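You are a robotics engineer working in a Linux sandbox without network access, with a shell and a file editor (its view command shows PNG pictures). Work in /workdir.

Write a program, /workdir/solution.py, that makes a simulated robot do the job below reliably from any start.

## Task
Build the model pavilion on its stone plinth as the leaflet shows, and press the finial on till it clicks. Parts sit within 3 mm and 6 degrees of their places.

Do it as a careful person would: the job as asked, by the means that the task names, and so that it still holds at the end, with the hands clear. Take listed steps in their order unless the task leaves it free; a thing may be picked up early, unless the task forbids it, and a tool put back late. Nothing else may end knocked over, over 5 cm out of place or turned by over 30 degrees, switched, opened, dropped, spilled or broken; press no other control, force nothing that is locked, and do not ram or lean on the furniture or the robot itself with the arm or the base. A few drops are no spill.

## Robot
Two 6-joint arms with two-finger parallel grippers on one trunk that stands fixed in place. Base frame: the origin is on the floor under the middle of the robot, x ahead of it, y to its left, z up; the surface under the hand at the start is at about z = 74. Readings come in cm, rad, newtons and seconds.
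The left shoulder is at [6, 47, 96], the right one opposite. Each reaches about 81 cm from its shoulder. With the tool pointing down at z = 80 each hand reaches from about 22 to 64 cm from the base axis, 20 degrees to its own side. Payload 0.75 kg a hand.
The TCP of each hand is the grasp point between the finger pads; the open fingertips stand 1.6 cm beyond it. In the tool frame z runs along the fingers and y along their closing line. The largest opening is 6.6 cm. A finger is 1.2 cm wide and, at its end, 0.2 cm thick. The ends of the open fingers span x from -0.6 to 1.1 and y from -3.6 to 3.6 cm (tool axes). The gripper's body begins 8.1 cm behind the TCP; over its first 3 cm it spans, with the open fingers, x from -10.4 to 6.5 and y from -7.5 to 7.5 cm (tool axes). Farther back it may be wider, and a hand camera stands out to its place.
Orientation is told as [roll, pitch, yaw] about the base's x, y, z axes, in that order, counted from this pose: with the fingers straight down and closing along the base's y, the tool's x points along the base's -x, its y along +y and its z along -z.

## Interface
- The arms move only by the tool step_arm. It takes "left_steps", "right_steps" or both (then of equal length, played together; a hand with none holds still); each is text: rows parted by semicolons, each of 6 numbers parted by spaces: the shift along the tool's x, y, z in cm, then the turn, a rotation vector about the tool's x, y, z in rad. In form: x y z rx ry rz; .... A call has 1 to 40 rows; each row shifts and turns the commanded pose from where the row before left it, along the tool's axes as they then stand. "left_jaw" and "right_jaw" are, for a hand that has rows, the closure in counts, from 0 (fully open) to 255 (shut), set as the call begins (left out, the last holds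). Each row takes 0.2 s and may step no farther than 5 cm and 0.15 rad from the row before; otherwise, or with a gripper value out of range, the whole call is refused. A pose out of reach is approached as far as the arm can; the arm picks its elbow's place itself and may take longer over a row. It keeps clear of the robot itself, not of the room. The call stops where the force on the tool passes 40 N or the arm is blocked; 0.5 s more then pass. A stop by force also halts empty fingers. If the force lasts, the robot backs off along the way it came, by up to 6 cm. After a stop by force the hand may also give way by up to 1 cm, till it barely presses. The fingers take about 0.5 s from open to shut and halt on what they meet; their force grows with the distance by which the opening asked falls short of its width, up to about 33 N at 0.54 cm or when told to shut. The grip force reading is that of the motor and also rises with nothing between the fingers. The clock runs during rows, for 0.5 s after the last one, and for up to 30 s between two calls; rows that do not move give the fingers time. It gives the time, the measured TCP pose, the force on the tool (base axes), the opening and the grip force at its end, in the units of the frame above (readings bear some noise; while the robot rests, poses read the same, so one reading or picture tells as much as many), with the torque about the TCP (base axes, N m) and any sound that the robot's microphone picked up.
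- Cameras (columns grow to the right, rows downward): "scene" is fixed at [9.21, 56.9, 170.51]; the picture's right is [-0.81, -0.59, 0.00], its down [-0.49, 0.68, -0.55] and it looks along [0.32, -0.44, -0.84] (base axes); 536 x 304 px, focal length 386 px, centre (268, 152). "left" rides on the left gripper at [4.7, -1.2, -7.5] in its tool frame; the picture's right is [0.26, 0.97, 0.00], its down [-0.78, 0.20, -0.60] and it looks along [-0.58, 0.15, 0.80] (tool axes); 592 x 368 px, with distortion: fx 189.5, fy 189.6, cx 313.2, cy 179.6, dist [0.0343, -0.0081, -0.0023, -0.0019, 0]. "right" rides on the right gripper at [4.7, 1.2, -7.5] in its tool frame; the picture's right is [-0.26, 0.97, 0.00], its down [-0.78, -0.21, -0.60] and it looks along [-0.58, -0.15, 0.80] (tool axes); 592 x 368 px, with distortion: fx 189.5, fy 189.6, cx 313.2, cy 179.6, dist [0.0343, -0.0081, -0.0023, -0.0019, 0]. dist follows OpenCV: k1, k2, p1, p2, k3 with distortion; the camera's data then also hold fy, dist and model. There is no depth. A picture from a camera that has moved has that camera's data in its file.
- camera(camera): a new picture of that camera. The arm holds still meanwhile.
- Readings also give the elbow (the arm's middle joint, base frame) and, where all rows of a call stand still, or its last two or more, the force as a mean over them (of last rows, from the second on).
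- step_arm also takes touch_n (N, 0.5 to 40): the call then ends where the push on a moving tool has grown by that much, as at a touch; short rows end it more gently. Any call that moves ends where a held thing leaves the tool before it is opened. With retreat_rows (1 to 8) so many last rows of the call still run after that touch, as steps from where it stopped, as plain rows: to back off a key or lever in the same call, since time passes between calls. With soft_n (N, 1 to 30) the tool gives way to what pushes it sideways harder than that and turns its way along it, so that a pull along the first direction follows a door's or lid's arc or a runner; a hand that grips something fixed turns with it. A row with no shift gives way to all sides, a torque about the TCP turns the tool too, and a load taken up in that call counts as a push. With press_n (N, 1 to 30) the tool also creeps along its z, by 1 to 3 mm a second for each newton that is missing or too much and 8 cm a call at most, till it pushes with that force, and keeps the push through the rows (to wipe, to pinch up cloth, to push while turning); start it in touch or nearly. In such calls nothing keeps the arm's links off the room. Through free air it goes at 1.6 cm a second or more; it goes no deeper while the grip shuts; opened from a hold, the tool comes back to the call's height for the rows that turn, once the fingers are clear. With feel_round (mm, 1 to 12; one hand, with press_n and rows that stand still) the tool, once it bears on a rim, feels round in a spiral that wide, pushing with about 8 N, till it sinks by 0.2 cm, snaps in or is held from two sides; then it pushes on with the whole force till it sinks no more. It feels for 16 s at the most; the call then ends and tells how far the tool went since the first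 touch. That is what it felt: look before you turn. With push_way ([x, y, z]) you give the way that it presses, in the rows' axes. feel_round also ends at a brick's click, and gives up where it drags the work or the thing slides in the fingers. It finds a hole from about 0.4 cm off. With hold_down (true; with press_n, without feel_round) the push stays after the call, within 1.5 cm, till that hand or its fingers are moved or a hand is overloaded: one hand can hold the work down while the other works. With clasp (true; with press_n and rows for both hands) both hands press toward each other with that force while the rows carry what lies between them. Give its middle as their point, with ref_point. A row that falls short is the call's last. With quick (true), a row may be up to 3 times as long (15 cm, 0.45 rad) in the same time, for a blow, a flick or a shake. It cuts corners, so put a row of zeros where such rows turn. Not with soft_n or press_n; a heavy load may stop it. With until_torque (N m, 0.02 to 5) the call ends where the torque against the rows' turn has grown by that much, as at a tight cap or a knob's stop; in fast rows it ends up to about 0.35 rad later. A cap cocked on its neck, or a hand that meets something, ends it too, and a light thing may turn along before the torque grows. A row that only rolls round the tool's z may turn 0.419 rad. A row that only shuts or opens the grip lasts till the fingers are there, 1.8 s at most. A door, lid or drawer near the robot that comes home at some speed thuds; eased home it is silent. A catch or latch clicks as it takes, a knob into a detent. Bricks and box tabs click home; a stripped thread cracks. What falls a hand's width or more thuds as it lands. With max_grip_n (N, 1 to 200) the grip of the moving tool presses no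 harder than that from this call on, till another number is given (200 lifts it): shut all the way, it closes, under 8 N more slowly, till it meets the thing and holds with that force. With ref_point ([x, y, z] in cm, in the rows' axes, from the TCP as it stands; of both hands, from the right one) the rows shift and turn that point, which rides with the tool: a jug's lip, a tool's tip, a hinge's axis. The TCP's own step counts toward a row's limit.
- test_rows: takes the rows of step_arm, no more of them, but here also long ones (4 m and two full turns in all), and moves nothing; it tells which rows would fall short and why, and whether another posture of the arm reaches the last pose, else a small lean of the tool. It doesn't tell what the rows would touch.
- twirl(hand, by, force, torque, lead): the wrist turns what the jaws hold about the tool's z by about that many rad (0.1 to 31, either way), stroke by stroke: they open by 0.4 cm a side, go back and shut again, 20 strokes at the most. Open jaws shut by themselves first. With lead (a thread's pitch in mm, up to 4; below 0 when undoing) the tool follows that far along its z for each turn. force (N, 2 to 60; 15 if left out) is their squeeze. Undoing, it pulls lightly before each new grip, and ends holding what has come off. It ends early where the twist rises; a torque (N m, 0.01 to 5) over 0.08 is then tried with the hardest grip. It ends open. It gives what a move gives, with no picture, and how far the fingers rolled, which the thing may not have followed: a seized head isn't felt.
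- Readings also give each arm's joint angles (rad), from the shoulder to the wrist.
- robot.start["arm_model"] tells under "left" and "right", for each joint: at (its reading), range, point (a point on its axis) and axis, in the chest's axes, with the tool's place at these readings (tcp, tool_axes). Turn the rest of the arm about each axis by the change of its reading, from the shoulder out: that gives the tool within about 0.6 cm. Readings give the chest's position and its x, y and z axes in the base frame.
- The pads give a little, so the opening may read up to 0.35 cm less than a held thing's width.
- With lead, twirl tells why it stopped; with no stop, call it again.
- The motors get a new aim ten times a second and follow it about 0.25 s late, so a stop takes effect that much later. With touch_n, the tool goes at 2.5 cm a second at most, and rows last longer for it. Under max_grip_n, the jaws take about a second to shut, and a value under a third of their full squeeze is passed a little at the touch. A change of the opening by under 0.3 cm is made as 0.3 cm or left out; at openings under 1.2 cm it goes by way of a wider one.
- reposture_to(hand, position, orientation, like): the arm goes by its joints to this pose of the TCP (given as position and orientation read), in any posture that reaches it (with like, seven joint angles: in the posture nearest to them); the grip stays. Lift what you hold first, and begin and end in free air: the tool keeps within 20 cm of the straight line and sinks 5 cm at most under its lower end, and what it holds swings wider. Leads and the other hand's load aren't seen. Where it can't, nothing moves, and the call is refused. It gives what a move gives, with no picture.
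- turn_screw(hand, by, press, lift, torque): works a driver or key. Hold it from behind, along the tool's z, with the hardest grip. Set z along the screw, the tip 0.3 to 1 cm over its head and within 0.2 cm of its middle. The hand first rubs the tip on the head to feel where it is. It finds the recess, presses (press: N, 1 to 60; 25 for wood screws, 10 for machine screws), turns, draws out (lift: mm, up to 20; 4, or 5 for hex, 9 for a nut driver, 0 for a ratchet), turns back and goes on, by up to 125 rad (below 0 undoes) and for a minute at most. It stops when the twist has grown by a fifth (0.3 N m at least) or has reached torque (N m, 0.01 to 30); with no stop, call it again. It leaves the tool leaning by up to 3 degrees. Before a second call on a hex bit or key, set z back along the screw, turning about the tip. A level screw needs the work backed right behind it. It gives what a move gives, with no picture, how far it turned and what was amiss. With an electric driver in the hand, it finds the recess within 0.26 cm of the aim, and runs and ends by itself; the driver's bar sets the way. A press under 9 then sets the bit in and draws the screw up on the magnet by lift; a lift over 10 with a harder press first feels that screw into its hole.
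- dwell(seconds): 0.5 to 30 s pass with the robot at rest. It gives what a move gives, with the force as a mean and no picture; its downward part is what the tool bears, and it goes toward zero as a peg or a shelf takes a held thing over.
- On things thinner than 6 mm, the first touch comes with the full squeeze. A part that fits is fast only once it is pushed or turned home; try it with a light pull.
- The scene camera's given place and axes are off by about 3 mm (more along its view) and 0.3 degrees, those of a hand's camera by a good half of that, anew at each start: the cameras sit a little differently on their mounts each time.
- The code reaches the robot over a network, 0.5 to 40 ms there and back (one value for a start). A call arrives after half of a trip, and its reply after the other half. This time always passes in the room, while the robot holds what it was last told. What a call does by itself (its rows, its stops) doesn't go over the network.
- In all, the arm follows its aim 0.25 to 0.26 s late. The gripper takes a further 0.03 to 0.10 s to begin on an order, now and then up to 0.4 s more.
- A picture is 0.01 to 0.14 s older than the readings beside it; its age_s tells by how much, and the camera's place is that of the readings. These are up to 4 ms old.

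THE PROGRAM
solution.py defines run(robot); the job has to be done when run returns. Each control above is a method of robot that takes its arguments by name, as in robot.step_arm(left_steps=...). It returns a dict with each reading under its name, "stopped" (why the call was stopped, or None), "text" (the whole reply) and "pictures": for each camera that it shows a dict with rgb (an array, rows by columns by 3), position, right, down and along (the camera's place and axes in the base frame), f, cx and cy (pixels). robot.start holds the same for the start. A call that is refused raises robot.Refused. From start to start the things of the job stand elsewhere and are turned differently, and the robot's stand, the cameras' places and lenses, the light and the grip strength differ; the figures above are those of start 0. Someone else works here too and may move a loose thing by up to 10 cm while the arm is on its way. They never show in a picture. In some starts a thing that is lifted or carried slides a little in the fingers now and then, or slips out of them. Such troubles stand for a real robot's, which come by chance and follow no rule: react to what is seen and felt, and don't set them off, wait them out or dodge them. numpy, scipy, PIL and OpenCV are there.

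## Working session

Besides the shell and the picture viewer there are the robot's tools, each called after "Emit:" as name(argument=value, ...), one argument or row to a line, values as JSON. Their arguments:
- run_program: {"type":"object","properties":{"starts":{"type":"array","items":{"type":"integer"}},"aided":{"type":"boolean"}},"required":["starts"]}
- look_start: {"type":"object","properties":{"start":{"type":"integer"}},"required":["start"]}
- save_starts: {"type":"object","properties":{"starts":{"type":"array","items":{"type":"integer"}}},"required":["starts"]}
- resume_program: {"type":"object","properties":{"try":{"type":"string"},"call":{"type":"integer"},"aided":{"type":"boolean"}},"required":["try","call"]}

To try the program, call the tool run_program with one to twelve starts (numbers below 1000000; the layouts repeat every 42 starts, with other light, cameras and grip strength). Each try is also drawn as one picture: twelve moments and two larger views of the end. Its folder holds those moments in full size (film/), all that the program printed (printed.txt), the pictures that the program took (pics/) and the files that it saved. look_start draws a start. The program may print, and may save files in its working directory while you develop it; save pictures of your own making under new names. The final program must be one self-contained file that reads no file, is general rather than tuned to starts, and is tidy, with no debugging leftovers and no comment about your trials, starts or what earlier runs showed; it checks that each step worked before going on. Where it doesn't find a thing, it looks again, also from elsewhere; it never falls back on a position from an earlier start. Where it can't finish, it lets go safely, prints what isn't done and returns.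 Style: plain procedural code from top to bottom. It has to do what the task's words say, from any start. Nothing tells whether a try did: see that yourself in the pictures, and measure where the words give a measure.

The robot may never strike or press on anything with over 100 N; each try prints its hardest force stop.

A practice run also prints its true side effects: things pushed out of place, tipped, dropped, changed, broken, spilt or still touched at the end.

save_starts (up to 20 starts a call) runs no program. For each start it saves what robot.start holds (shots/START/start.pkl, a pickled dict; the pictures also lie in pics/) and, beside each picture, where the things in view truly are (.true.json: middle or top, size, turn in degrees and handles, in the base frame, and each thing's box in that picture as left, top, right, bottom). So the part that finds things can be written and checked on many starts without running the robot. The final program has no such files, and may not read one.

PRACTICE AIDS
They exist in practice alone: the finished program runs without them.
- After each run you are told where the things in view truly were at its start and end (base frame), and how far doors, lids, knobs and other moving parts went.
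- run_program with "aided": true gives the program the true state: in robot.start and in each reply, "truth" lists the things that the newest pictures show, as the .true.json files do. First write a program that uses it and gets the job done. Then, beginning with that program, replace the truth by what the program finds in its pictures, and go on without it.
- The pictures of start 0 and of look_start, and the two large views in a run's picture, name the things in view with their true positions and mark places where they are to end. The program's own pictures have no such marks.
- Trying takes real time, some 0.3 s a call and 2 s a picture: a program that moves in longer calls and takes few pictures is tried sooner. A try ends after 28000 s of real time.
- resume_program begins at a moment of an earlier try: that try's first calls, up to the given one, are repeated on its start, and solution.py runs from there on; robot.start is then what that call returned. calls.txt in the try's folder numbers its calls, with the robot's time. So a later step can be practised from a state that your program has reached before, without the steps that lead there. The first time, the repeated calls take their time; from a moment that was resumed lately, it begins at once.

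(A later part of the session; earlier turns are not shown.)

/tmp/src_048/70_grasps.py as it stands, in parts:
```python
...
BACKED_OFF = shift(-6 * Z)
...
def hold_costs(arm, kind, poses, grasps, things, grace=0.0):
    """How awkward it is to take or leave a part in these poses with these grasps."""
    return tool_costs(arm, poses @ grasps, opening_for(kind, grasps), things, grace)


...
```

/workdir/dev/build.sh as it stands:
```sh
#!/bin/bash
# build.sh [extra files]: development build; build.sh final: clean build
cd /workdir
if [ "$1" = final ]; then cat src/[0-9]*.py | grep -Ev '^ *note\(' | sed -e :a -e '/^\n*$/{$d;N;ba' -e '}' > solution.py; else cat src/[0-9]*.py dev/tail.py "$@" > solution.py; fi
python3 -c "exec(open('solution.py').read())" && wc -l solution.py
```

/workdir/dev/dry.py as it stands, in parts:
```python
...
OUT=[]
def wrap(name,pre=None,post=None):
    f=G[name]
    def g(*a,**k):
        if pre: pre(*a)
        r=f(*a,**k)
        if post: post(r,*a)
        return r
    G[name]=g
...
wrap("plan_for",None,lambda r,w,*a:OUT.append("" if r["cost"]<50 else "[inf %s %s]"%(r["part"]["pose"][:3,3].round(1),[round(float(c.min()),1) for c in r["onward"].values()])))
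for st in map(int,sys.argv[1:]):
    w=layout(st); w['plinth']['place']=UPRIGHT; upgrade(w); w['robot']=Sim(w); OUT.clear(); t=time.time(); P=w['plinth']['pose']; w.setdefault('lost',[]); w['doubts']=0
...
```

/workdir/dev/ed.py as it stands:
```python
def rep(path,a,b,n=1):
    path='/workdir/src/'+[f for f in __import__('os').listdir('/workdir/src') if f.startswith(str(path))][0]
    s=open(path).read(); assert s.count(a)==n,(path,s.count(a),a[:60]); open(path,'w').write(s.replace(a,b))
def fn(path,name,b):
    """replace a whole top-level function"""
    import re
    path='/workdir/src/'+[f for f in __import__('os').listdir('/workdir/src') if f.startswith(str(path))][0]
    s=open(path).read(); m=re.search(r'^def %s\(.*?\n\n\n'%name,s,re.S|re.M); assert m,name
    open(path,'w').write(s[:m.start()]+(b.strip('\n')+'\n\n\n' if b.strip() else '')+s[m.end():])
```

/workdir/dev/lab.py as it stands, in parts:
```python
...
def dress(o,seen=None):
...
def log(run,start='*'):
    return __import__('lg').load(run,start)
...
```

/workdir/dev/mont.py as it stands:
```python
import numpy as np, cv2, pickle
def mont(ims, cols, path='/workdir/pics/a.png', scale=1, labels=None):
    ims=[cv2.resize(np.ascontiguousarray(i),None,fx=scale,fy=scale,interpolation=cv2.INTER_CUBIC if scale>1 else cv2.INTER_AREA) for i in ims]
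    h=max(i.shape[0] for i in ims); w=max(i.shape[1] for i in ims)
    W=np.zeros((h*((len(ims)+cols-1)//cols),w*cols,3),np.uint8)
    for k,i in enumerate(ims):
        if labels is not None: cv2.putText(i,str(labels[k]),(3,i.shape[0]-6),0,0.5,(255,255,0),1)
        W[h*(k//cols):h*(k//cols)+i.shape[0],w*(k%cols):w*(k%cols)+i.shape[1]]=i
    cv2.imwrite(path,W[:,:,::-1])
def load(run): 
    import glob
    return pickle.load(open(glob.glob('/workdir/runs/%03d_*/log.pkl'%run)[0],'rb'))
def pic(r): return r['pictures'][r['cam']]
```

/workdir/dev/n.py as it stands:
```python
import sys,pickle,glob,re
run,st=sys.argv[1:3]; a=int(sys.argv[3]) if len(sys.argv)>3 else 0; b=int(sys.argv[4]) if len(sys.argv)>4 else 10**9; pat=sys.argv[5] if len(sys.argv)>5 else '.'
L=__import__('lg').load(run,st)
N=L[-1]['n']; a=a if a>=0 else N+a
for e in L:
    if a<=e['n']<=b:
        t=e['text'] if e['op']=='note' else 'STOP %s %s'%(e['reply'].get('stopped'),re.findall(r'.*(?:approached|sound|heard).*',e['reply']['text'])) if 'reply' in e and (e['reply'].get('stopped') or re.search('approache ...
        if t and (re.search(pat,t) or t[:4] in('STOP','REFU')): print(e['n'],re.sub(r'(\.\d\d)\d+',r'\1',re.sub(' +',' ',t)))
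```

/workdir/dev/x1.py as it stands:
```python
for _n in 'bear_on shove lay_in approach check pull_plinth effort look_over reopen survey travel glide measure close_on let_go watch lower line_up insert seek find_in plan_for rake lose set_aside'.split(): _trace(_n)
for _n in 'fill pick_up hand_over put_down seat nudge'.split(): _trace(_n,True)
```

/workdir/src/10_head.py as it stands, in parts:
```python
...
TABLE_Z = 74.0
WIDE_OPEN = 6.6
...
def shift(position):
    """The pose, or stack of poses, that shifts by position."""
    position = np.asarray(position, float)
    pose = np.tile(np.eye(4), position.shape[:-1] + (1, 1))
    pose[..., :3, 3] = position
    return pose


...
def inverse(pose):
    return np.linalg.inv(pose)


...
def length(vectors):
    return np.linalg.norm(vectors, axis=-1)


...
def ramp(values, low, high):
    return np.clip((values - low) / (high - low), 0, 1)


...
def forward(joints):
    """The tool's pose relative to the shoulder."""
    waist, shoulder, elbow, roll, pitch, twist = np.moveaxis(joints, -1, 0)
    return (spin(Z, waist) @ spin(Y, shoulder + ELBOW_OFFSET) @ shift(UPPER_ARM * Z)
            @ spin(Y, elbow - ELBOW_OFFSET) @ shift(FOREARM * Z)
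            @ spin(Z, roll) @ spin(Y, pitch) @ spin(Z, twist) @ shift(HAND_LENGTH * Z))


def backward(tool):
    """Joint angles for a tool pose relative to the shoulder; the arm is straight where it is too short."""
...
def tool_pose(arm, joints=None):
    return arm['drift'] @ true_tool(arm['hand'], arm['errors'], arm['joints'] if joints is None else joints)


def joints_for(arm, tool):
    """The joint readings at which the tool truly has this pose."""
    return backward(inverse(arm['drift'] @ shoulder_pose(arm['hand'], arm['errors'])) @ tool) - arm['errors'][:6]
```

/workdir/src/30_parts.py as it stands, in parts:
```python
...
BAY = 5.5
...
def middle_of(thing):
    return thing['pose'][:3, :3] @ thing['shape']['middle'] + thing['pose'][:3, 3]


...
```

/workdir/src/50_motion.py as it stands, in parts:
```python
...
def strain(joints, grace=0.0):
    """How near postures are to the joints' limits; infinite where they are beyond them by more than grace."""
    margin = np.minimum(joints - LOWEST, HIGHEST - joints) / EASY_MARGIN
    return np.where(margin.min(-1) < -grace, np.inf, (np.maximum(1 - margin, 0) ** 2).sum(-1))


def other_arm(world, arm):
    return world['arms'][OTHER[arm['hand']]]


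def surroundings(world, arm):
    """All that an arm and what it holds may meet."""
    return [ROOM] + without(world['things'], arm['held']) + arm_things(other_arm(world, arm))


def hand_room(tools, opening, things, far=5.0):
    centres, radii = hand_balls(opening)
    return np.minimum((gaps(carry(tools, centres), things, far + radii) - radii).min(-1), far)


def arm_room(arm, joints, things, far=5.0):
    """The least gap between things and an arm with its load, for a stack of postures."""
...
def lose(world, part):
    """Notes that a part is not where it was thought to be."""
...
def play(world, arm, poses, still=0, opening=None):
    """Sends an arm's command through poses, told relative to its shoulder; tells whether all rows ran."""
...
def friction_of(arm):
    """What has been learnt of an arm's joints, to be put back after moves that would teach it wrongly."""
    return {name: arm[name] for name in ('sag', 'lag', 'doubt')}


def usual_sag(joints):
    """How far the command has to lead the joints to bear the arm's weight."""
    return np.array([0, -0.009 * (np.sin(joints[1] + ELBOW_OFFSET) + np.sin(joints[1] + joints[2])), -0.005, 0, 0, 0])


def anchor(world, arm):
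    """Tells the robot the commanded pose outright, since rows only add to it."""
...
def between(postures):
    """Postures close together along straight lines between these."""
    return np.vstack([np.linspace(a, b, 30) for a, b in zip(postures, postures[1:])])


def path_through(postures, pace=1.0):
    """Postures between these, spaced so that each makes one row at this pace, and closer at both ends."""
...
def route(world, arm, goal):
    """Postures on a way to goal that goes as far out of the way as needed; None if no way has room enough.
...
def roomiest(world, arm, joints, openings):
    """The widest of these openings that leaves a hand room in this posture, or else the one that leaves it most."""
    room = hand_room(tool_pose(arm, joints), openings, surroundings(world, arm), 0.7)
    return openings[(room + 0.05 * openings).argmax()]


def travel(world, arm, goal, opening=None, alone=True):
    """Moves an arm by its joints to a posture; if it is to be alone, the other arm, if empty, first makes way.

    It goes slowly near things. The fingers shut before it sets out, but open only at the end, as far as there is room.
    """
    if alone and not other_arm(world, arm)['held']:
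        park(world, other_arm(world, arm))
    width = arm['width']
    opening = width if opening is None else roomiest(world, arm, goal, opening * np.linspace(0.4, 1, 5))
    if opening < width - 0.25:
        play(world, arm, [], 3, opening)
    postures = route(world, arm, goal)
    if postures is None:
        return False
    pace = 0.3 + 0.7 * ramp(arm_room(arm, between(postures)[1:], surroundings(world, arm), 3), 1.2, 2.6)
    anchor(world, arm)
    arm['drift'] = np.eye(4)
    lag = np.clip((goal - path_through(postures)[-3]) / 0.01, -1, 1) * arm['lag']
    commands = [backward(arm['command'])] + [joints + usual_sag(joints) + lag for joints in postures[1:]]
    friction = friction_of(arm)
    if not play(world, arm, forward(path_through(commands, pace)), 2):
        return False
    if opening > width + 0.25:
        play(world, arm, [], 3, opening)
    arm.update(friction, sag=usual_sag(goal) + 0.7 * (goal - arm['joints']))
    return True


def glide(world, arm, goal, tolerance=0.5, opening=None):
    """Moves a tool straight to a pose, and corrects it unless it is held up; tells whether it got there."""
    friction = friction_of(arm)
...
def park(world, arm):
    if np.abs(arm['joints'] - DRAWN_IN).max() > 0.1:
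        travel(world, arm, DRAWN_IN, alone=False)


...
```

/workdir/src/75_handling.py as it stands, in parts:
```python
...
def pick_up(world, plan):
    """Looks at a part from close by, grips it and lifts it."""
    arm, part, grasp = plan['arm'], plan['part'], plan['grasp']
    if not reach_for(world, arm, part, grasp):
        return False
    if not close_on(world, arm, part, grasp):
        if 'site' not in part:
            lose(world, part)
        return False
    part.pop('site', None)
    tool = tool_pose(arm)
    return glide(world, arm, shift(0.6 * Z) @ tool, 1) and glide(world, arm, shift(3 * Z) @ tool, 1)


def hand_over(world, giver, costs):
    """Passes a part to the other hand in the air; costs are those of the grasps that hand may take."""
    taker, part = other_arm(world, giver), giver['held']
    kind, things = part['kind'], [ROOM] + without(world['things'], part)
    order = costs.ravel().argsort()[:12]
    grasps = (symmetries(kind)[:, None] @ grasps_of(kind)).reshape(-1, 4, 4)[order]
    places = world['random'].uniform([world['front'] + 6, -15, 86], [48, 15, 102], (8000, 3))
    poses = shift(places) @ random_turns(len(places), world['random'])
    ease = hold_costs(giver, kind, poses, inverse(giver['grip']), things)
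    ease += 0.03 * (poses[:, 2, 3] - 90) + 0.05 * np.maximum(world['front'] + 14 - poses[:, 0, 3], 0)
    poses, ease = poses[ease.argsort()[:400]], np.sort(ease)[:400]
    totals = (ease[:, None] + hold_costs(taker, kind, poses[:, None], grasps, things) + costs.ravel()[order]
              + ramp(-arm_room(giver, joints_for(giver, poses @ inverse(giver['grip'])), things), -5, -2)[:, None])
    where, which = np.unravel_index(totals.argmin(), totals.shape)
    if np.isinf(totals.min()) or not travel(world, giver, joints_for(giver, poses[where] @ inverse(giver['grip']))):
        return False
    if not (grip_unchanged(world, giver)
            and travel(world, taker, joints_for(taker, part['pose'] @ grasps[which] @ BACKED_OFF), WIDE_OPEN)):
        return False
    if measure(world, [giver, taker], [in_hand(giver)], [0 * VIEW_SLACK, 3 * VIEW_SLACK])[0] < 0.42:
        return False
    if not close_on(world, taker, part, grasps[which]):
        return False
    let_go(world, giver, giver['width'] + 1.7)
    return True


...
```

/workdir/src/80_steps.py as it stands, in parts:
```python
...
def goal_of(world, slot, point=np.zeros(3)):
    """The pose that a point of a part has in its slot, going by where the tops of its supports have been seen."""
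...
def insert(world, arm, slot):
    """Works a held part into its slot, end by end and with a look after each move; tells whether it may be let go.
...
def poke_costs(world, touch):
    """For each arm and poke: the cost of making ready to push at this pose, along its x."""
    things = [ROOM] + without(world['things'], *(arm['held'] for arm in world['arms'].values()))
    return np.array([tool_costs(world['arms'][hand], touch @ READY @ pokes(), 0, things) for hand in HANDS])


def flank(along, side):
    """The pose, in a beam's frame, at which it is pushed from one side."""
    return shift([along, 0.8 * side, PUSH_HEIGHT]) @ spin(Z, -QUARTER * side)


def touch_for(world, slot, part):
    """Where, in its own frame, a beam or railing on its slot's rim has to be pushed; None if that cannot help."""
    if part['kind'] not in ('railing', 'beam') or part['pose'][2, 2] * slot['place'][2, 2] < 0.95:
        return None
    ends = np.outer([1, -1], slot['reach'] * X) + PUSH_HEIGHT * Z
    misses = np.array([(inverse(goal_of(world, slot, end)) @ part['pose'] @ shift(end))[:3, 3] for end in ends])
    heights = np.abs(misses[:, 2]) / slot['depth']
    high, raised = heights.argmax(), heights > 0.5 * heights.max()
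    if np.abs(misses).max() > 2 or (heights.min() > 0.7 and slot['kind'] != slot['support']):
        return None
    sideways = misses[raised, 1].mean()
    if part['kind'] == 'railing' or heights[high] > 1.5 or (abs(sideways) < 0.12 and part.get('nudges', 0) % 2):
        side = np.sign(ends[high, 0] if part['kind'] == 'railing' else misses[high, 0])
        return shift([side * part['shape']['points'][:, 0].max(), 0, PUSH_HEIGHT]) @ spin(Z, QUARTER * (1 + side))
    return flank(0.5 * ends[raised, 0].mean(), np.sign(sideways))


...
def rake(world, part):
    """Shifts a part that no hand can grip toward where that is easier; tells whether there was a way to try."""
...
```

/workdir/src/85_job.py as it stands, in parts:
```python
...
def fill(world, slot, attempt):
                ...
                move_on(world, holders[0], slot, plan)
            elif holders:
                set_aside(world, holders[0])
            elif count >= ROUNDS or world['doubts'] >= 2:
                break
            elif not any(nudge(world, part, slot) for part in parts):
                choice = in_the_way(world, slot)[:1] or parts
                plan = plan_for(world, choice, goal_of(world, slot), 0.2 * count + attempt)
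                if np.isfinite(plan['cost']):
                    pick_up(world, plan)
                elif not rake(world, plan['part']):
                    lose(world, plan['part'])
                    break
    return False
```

```bash
cd /workdir/dev; cp -r ../src /tmp/src_052; cat > /tmp/e.py <<'E'
from ed import *
fn(50,'travel','''
def travel(world, arm, goal, opening=None, alone=True):
    """Moves an arm by its joints to a posture; if it is to be alone, the other arm, if empty, first makes way.

    It goes slowly near things. The fingers open only as far as there is room, at whichever end leaves them more.
    """
    if alone and not other_arm(world, arm)['held']:
        park(world, other_arm(world, arm))
    things, width = surroundings(world, arm), arm['width']
    opening = width if opening is None else roomiest(world, arm, goal, opening * np.linspace(0.4, 1, 5))
    room = hand_room(tool_pose(arm, np.array([arm['joints'], goal])), np.array([opening, width]), things, 2.5)
    changing, early = abs(opening - width) > 0.25, room[0] > room[1] - 0.01
    if changing and early:
        play(world, arm, [], 3, opening)
    postures = route(world, arm, goal)
    if postures is None:
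        return False
    pace = 0.3 + 0.7 * ramp(arm_room(arm, between(postures)[1:], things, 3), 1.2, 2.6)
    anchor(world, arm)
    arm['drift'] = np.eye(4)
    lag = np.clip((goal - path_through(postures)[-3]) / 0.01, -1, 1) * arm['lag']
    commands = [backward(arm['command'])] + [joints + usual_sag(joints) + lag for joints in postures[1:]]
    friction = friction_of(arm)
    if not play(world, arm, forward(path_through(commands, pace)), 2):
        return False
    if changing and not early:
        play(world, arm, [], 3, opening)
    arm.update(friction, sag=usual_sag(goal) + 0.7 * (goal - arm['joints']))
    return True
''')
rep(75,'''    totals = (ease[:, None] + hold_costs(taker, kind, poses[:, None], grasps, things) + costs.ravel()[order]
              + ramp(-arm_room(giver, joints_for(giver, poses @ inverse(giver['grip'])), things), -5, -2)[:, None])
''','''    tools = poses[:, None] @ np.r_[[inverse(giver['grip'])], grasps]
    cramped = 1.5 * ramp(-hand_room(tools @ BACKED_OFF, WIDE_OPEN, things, 3), -3, -1)
    ease += cramped[:, 0] + ramp(-arm_room(giver, joints_for(giver, tools[:, 0]), things), -5, -2)
    totals = (ease[:, None] + cramped[:, 1:] + hold_costs(taker, kind, poses[:, None], grasps, things)
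              + costs.ravel()[order])
''')
rep(75,'''    """Looks at a part from close by, grips it and lifts it."""
''','''    """Looks at a part from close by, grips it and lifts it; misses at the edge of an arm's reach are counted."""
''')
rep(75,'''        if 'site' not in part:
            lose(world, part)
        return False
    part.pop('site', None)
''','''        if 'site' not in part:
            lose(world, part)
            if strain(joints_for(arm, part['pose'] @ grasp)) > 1.2 and middle_of(part)[2] < TABLE_Z + 3:
                part['overreached'] = part.get('overreached', 0) + 1
        return False
    part.pop('site', None)
''')
rep(85,'''                if np.isfinite(plan['cost']):
                    pick_up(world, plan)
                elif not rake(world, plan['part']):
                    lose(world, plan['part'])
                    break
''','''                part, hopeless = plan['part'], np.isinf(plan['cost'])
                if (hopeless or part.get('overreached', 0) >= 2) and rake(world, part):
                    part['overreached'] = 0
                elif hopeless:
                    lose(world, part)
                    break
                else:
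                    pick_up(world, plan)
''')
E
python3 -c "import sys; sys.path.insert(0,'.'); exec(open('/tmp/e.py').read())"; awk 'length>120{print FILENAME": "FNR}' ../src/*.py; (python3 dry.py 13 19 16 & python3 dry.py 9 21 31; wait) | cut -c1-330
```

```text
9 [inf [33.4 15.4 75. ] [inf, inf]](0.5 3 25)vu(0.4 8 40)vu(0.5 3 25)vu(0.4 8 35)vu ta102:pavi. ra144:pavssi.Npavsi. ra234:pavsi.n ra297:pavssi.Npavssi. co391:pavi. co434:pavi. co477:pavi. co520:pavi. be587:pavi. be627:pavi. be669:phavvsvsi.n be760:pavvsi.n la852:pavi. la912:pavi. sm972:pavi. fi1032:pavi. 1097 [-3.767 -0.385] 75
13 (0.3 3 35)vu(0.7 8 35)vu(0.7 8 35)vu ta74:pavi. ra115:phavssi. ra178:pavsi. ra225:pavsi. co270:pavi. co315:pavi. co357:pavi. co399:pavi. be469:pavi. be510:pavi. be552:phavvsi.n be636:pdpavvsi.n la752:pavi. la813:pavi. sm875:pavi. fi939:pavi. 1010 [-2.736  0.429] 75s
21 (1.9 8 40)vu(0.1 6 5)vu(1.7 8 35)vu ta73:pavi. ra111:pavsi. ra153:pavssi. ra200:phavssi. co264:pavi. co307:pavi. co351:pavi. co396:pavi. be465:phavi. be523:phavi. be582:pavvsi.n be646:pavvsi.n la738:pavi. la799:pavi. sm860:pavi. fi922:pavi. 988 [-3.891 -0.205] 75s
19 (inf 0 -50)u(0.4 3 15)vu(inf 0 -50)u(0.4 3 10)vu ta48:pdpavi. ra107:pavsi.Npavsi. ra193:pavssi.Npavssi.Npavssi.Npavssi. ra382:pavssi. co429:pavi. co472:pavi. co517:pavi. co558:pavi. be625:phavi. be686:phavi. be744:phavvsi.n be828:phavvsi.Npavvsi.Npavvsi.Npavvsi.FAIL be1071:Npavvsvsi.Npavvsi.Npavvsvsi.Npavvsi.Npavvsi.FAIL be13
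16 (0.6 0 45)vu(0.4 3 10)vu(0.5 0 45)vu(0.4 3 50)vu ta101:pavi. ra142:phavssi.n ra225:pavsi.n ra289:pavssi. co334:pavi. co379:phavi. co438:pavi. co481:pavi. be552:pavi. be592:phavi. be651:phavvsi.n be734:pavvsi.n la826:pavi. la888:pavi. sm947:pavi. fi1010:pavi. 1078 [-3.612 -0.301] 73s
31 [inf [66.3 23.3 75.4] [0.5, 1.6]][inf [66.3 23.3 75.4] [0.4, 0.9]](1.1 2 25)vu(1.2 5 25)vu(1.1 2 25)vu(1.0 0 20)vu ta101:pavi. ra139:phavssi.n ra222:phavssi.Npavssi. ra334:pavssi.n co399:pavi. co443:pavi. co487:pavi. co529:pavi. be599:pavi. be640:pavi. be681:phavvsi.n be764:[inf [66.3 23.3 75.4] [1.8, 0.3]]k[inf [66.3 23.3 75
```

```bash
cd /workdir/dev; python3 - <<'E'
s=open('dry.py').read()
s=s.replace("for st in map(int","""def pre_as(w,slot):
    inner=min(1,-1,key=lambda side:length((slot['place']@shift(side*Y))[:2,3]))
    OUT.append('{%s %s}'%(goal_of(w,slot)[:2,3].round(1),[poke_costs(w,shift(slot['depth']*Z)@goal_of(w,slot)@shift(k*s*Y)@flank(0,s)).min(1).round(1).tolist() for s in (inner,-inner) for k in (0,.55)]))
    if sum(o[:1]=='{' for o in OUT)>2: print(''.join(OUT)[-600:]); sys.exit()
wrap('astride',pre_as)
for st in map(int""")
open('/tmp/dry2.py','w').write(s)
E
python3 /tmp/dry2.py 19
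```

```text
(inf 0 -50)u(0.4 3 15)vu(inf 0 -50)u(0.4 3 10)vu ta48:pdpavi. ra107:pavsi.Npavsi. ra193:pavssi.Npavssi.Npavssi.Npavssi. ra382:pavssi. co429:pavi. co472:pavi. co517:pavi. co558:pavi. be625:phavi. be686:phavi. be744:ph{[ 61.5 -13.6] [[inf, 0.0], [inf, 0.0], [inf, inf], [inf, inf]]}avvsi.n be828:ph{[ 50.6 -12.8] [[inf, 1.0], [inf, inf], [0.4, 0.0], [0.3, 0.0]]}avvsi.Np{[ 50.6 -12.8] [[inf, 1.0], [inf, inf], [0.4, 0.0], [0.3, 0.0]]}
```

```bash
cd /workdir/dev; cat > /tmp/q.py <<'E'
exec(open('lab.py').read())
for run in sys.argv[1:]:
  for d in sorted(glob.glob('/workdir/runs/%03d_start*'%int(run))):
    st=d.split('start')[-1]; L=log(run,st); out=[]
    for i,e in enumerate(L):
        if e['op']=='snap' and e['name']=='seat':
            w,(arm,slot)=dress(e['state'])
            if slot['kind']==slot['support']:
                inner=min(1,-1,key=lambda side:length((slot['place']@shift(side*Y))[:2,3]))
                c=[poke_costs(w,shift(slot['depth']*Z)@goal_of(w,slot)@shift(k*s*Y)@flank(0,s)).min() for s,k in ((inner,0),(inner,.55),(inner,.75),(-inner,.75))]
                n=0
                for f in L[i:]:
                    if f['op']=='note':
                        n+=f['text'].startswith('  nudge')
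                        if f['text'].startswith('fill'): break
                out.append('%.1f %.1f %.1f/%.1f n%d'%(*c,n))
    print(st,'L%d'%(int(st)%42),' | '.join(out),flush=True)
E
(python3 /tmp/q.py 52 46 > /tmp/o1 & python3 /tmp/q.py 47 45 > /tmp/o2; wait); cat /tmp/o1 /tmp/o2
```

```text
4003 L13 0.0 0.0 0.0/0.0 n1 | 0.1 0.1 0.1/0.0 n2
421 L1 0.0 0.0 0.0/0.0 n3 | 0.0 0.0 0.0/0.0 n1
422 L2 0.0 0.0 0.0/0.0 n6 | 0.0 0.0 0.0/0.0 n0 | 0.0 0.0 0.0/0.0 n1
429 L9 0.0 0.0 0.0/0.0 n1 | 0.1 0.0 0.0/0.0 n1
430 L10 0.0 0.0 0.0/0.0 n1 | 0.1 0.1 0.2/0.0 n1
436 L16 0.0 0.0 0.0/inf n1 | 0.5 0.7 0.7/0.0 n1
438 L18 0.0 0.0 0.0/0.0 n1 | 0.3 0.4 0.4/0.0 n1
439 L19 0.0 0.0 0.0/inf n2 | 0.9 inf inf/0.0 n1
440 L20 0.0 0.0 0.0/0.0 n5 | 0.1 0.1 0.1/0.0 n1
441 L21 0.0 0.0 0.0/0.1 n1 | 0.0 0.0 0.0/0.0 n1
446 L26 0.0 0.0 0.0/inf n1 | 1.1 1.5 1.6/0.0 n1
451 L31 0.0 0.0 0.0/0.0 n1 | 0.1 0.1 0.1/0.0 n1
135 L9 0.0 0.0 0.0/0.0 n1 | 0.0 0.0 0.0/0.0 n1
136 L10 0.0 0.0 0.0/0.0 n0 | 0.1 0.2 0.2/0.0 n1
139 L13 0.0 0.0 0.0/0.0 n6 | 0.0 0.0 0.0/0.0 n1 | 0.1 0.1 0.1/0.0 n1
144 L18 0.0 0.0 0.0/0.0 n1 | 0.3 0.4 0.5/0.0 n1
149 L23 0.0 0.0 0.0/1.5 n1 | 0.4 0.4 0.4/0.0 n1
159 L33 0.0 0.0 0.0/0.0 n1 | 0.0 0.0 0.0/0.0 n1
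160 L34 0.0 0.0 0.0/0.0 n1 | 0.0 0.0 0.0/0.0 n1
161 L35 0.0 0.0 0.0/0.0 n1 | 0.0 0.0 0.0/0.0 n1
162 L36 0.0 0.0 0.0/0.0 n3 | 0.0 0.0 0.0/0.0 n0 | 0.0 0.0 0.0/0.0 n0
163 L37 0.0 0.0 0.0/0.0 n1 | 0.0 0.0 0.0/0.0 n1 | 0.0 0.0 0.0/0.0 n1
164 L38 0.0 0.0 0.0/0.0 n6 | 0.0 0.0 0.0/0.0 n1 | 0.0 0.0 0.0/0.0 n1
165 L39 0.0 0.0 0.0/0.0 n1 | 0.0 0.0 0.0/0.0 n1
169 L1 0.0 0.0 0.0/0.0 n1 | 0.0 0.0 0.0/0.0 n1
170 L2 0.0 0.0 0.0/0.0 n1 | 0.0 0.0 0.0/0.0 n1
177 L9 0.0 0.0 0.0/0.0 n1 | 0.1 0.0 0.0/0.0 n1
178 L10 0.0 0.0 0.0/0.0 n1 | 0.1 0.1 0.2/0.0 n1
181 L13 0.0 0.0 0.0/0.0 n1 | 0.1 0.1 0.1/0.0 n1
184 L16 0.0 0.0 0.0/inf n1 | 0.4 0.6 0.6/0.0 n1
186 L18 0.0 0.0 0.0/0.0 n1 | 0.4 0.5 0.6/0.0 n1
187 L19 0.0 0.0 0.0/inf n1 | 0.8 inf inf/0.0 n2
188 L20 0.0 0.0 0.0/0.0 n1 | 0.0 0.0 0.0/0.0 n1 | 0.1 0.1 0.1/0.0 n1
189 L21 0.0 0.0 0.0/inf n1 | 1.7 1.8 1.9/0.0 n1
194 L26 0.0 0.0 0.0/inf n1 | 1.2 1.6 1.8/0.0 n1
205 L37 0.0 0.0 0.0/0.0 n1 | 0.0 0.0 0.0/0.0 n1
140 L14 0.0 0.0 0.0/0.0 n1 | 0.0 0.0 0.0/0.0 n1
141 L15 0.0 0.0 0.0/0.0 n1 | 0.0 0.0 0.0/0.0 n1
143 L17 0.0 0.0 0.0/inf n1 | 1.7 1.7 1.7/0.0 n1
148 L22 0.0 0.0 0.0/0.0 n1 | 0.0 0.0 0.0/0.0 n1
149 L23 
150 L24 0.0 0.0 0.0/0.4 n1 | 0.0 0.0 0.0/0.0 n1
151 L25 0.0 0.0 0.0/0.0 n1 | 0.0 0.0 0.0/0.0 n1
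153 L27 0.0 0.0 0.0/0.0 n1 | 0.0 0.0 0.0/0.0 n1
154 L28 0.0 0.0 0.0/0.0 n1 | 0.0 0.0 0.0/0.0 n1
155 L29 0.0 0.0 0.0/0.0 n1 | 0.0 0.0 0.0/0.0 n1
156 L30 0.0 0.0 0.0/0.0 n1 | 0.0 0.0 0.0/0.0 n1
158 L32 0.0 0.0 0.0/0.0 n1 | 0.0 0.0 0.0/0.0 n1
```

```bash
cd /workdir/dev; cat > /tmp/e.py <<'E'
from ed import *
fn(80,'astride','''
def astride(world, slot):
    """Where an upper beam is set down first: beside the lower ones' notches.

    That is on their inner side if it can well be pushed from there, since a load on the outer side tips them up.
    """
    aims = {side: dict(slot, place=shift(slot['depth'] * Z) @ slot['place'] @ shift(0.55 * side * Y))
            for side in (1, -1)}
    costs = {side: poke_costs(world, goal_of(world, aim, 0.2 * side * Y) @ flank(0, side)).min()
             + 1.2 * (length(aim['place'][:2, 3]) > BAY) for side, aim in aims.items()}
    return aims[min(costs, key=costs.get)]
''')
E
python3 -c "import sys; sys.path.insert(0,'.'); exec(open('/tmp/e.py').read())"; for a in "422 798 1080" "440 819 990" "421 624 740"; do echo $a; python3 n.py 52 $a ' nudge |height' | uniq | cut -c1-110; done
```

```text
422 798 1080
798  height 0.04 [ -0.10 0.68 0.14 5.89 -12.16 -11.08]
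860  height 1.30 [ -0.82 -4.39 9.87 -110.47 -57.90 3.79]
869  height 1.29 [ -0.95 -4.52 9.80 -129.08 -58.48 5.28]
872  nudge [7.60 0. 0.8 ] [-1. 0. 0.] 1.03
878  height 1.27 [ -1.08 -4.10 9.76 -127.86 -55.65 -1.62]
886  height 1.26 [ -1.24 -3.77 9.57 -114.86 -56.67 -1.62]
889  nudge [7.60 0. 0.8 ] [-1. 0. 0.] 1.07
895  height 1.25 [ -1.15 -3.84 9.57 -115.27 -56.39 1.17]
903  height 1.29 [ -1.09 -4.21 9.78 -119.93 -59.37 -1.17]
907  nudge [7.60 0. 0.8 ] [-1. 0. 0.] 1.00
913  height 1.29 [ -1.11 -4.17 9.74 -121.63 -59.46 -0.30]
921  height 1.29 [ -1.16 -4.04 9.78 -113.24 -58.81 -2.48]
924  nudge [7.60 0. 0.8 ] [-1. 0. 0.] 0.96
930  height 1.28 [ -0.89 -4.02 9.68 -111.89 -58.27 -2.38]
938  height 1.29 [ -0.72 -4.19 9.95 -130.14 -56.62 -0.70]
943  nudge [7.60 0. 0.8 ] [-1. 0. 0.] 1.04
949  height 1.28 [ -0.79 -4.02 9.72 -131.78 -57.78 -2.34]
957  height 1.30 [ -1. -4.09 9.79 -121.60 -60.35 -2.73]
961  nudge [7.60 0. 0.8 ] [-1. 0. 0.] 0.98
967  height 1.29 [ -0.98 -4.01 9.71 -118.76 -60.50 -2.69]
1034  height 0.66 [ 0.49 -6.87 6.65 -72.49 -0.42 10.25]
1060  height 0.66 [ 0.64 -6.79 6.65 -72.49 -0.41 10.62]
1068  height 0.68 [ 0.44 -6.58 6.77 -100.49 -2.84 11.13]
1071  nudge [ 0. -0.8 0.8] [0. 1. 0.] 1.71
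1077  height 0.01 [-0.08 0.34 0.01 7.26 -2.41 8.28]
440 819 990
819  height -0.01 [-0.25 0.18 -0.14 -0.16 5.60 8.68 ]
897  height 0.69 [-0.7 -4.90 6.84 11.71 -1.61 38.15]
907  height 0.70 [-0.64 -4.86 6.95 2.95 0.94 35.41 ]
911  nudge [0. 0.8 0.8] [ 0. -1. 0.] 1.39
917  height 0.64 [ -1.15 0.47 3.50 -0.61 -52.92 1.02]
925  height 0.65 [ -1.47 0.61 3.55 2.78 -54.92 1.30]
928  nudge [-7.60 0. 0.8 ] [1. 0. 0.] 1.19
934  height 0.66 [ -1.33 0.40 3.63 4.56 -54.29 3.36 ]
944  height 0.66 [ -1.14 0.23 3.65 -7.16 -53.9 2.52]
947  nudge [ 2.75 -0.8 0.8 ] [0. 1. 0.] 0.91
953  height 0.66 [ -1.20 -0.22 3.69 -7.21 -54.05 -3.94]
963  height 0.62 [ -0.86 -0.32 3.33 0.00 -52.83 -7.51]
966  nudge [-7.60 0. 0.8 ] [1. 0. 0.] 1.10
972  height 0.60 [ -0.68 -0.35 3.18 3.56 -52.34 -5.07]
980  height 0.65 [ -0.60 -0.01 3.62 5.30 -53.97 -0.09]
983  nudge [2.75 0.8 0.8 ] [ 0. -1. 0.] 1.03
989  height 0.02 [0.29 0.23 0.22 7.18 0.36 4.10]
421 624 740
624  height 0.01 [ 0.76 -0.28 0.12 -0.24 -1.65 -0.32]
682  height 1.27 [ -0.27 -3.85 9.72 -86.04 -72.20 27.86 ]
691  height 1.26 [ -0.20 -3.82 9.84 -100.62 -71.44 27.23]
694  nudge [-7.60 0. 0.8 ] [1. 0. 0.] 1.02
700  height 1.25 [ -0.32 -3.64 9.61 -97.25 -72.59 24.15]
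710  height 1.27 [ -0.10 -3.60 9.95 -104.22 -71.95 23.39]
714  nudge [-7.60 0. 0.8 ] [1. 0. 0.] 0.98
720  height 0.68 [ 0.82 -3.78 6.49 -84.91 -10.33 26.38]
728  height 0.66 [ 0.65 -3.88 6.57 -80.12 -13.64 26.90]
732  nudge [0. 0.8 0.8] [ 0. -1. 0.] 1.41
738  height 0.01 [-0.07 0.57 0.09 11.39 1.75 1.58]
```

```bash
cd /workdir/dev; cat > /tmp/e.py <<'E'
from ed import *
rep(80,'''    """Where, in its own frame, a beam or railing on its slot's rim has to be pushed; None if that cannot help."""
''','''    """Where, in its own frame, a beam or railing on its slot's rim has to be pushed; None if that cannot help.

    A beam that does not give way is tried from other sides in turn.
    """
''')
rep(80,'''    sideways = misses[raised, 1].mean()
    if part['kind'] == 'railing' or heights[high] > 1.5 or (abs(sideways) < 0.12 and part.get('nudges', 0) % 2):
        side = np.sign(ends[high, 0] if part['kind'] == 'railing' else misses[high, 0])
''','''    sideways, nudges = misses[raised, 1].mean(), part.get('nudges', 0)
    if part['kind'] == 'railing' or heights[high] > 1.5 or (abs(sideways) < 0.12 and nudges % 2):
        side = np.sign(ends[high, 0] if part['kind'] == 'railing' else misses[high, 0] * (-1) ** (nudges // 2))
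''')
E
python3 -c "import sys; sys.path.insert(0,'.'); exec(open('/tmp/e.py').read())"; awk 'length>120{print FILENAME": "FNR}' ../src/*.py; (python3 dry.py 19 & python3 dry.py 17; wait) | cut -c1-400; ./build.sh dev/x1.py
```

```text
19 (inf 0 -50)u(0.4 3 15)vu(inf 0 -50)u(0.4 3 10)vu ta48:pdpavi. ra107:pavsi.Npavsi. ra193:pavssi.Npavssi.Npavssi.Npavssi. ra382:pavssi. co429:pavi. co472:pavi. co517:pavi. co558:pavi. be625:phavi. be686:phavi. be744:phavvsi.n be828:phavvsi.n la938:pavi. la1005:pavi. sm1064:pavi. fi1127:pavi. 1194 [-2.155 -1.443] 77s
17  ta1:pavi. ra39:pavsi.n ra99:phavssi. ra163:pavsi.n co223:pavi. co267:phavi. co331:pavi. co374:phavi. be461:phavi. be518:phavi. be577:pavvsi.n be641:phavvsi.n la748:pavi. la810:pavi. sm871:pavi. fi934:pavi. 1002 [0. 0.] 81s
2497 solution.py
```

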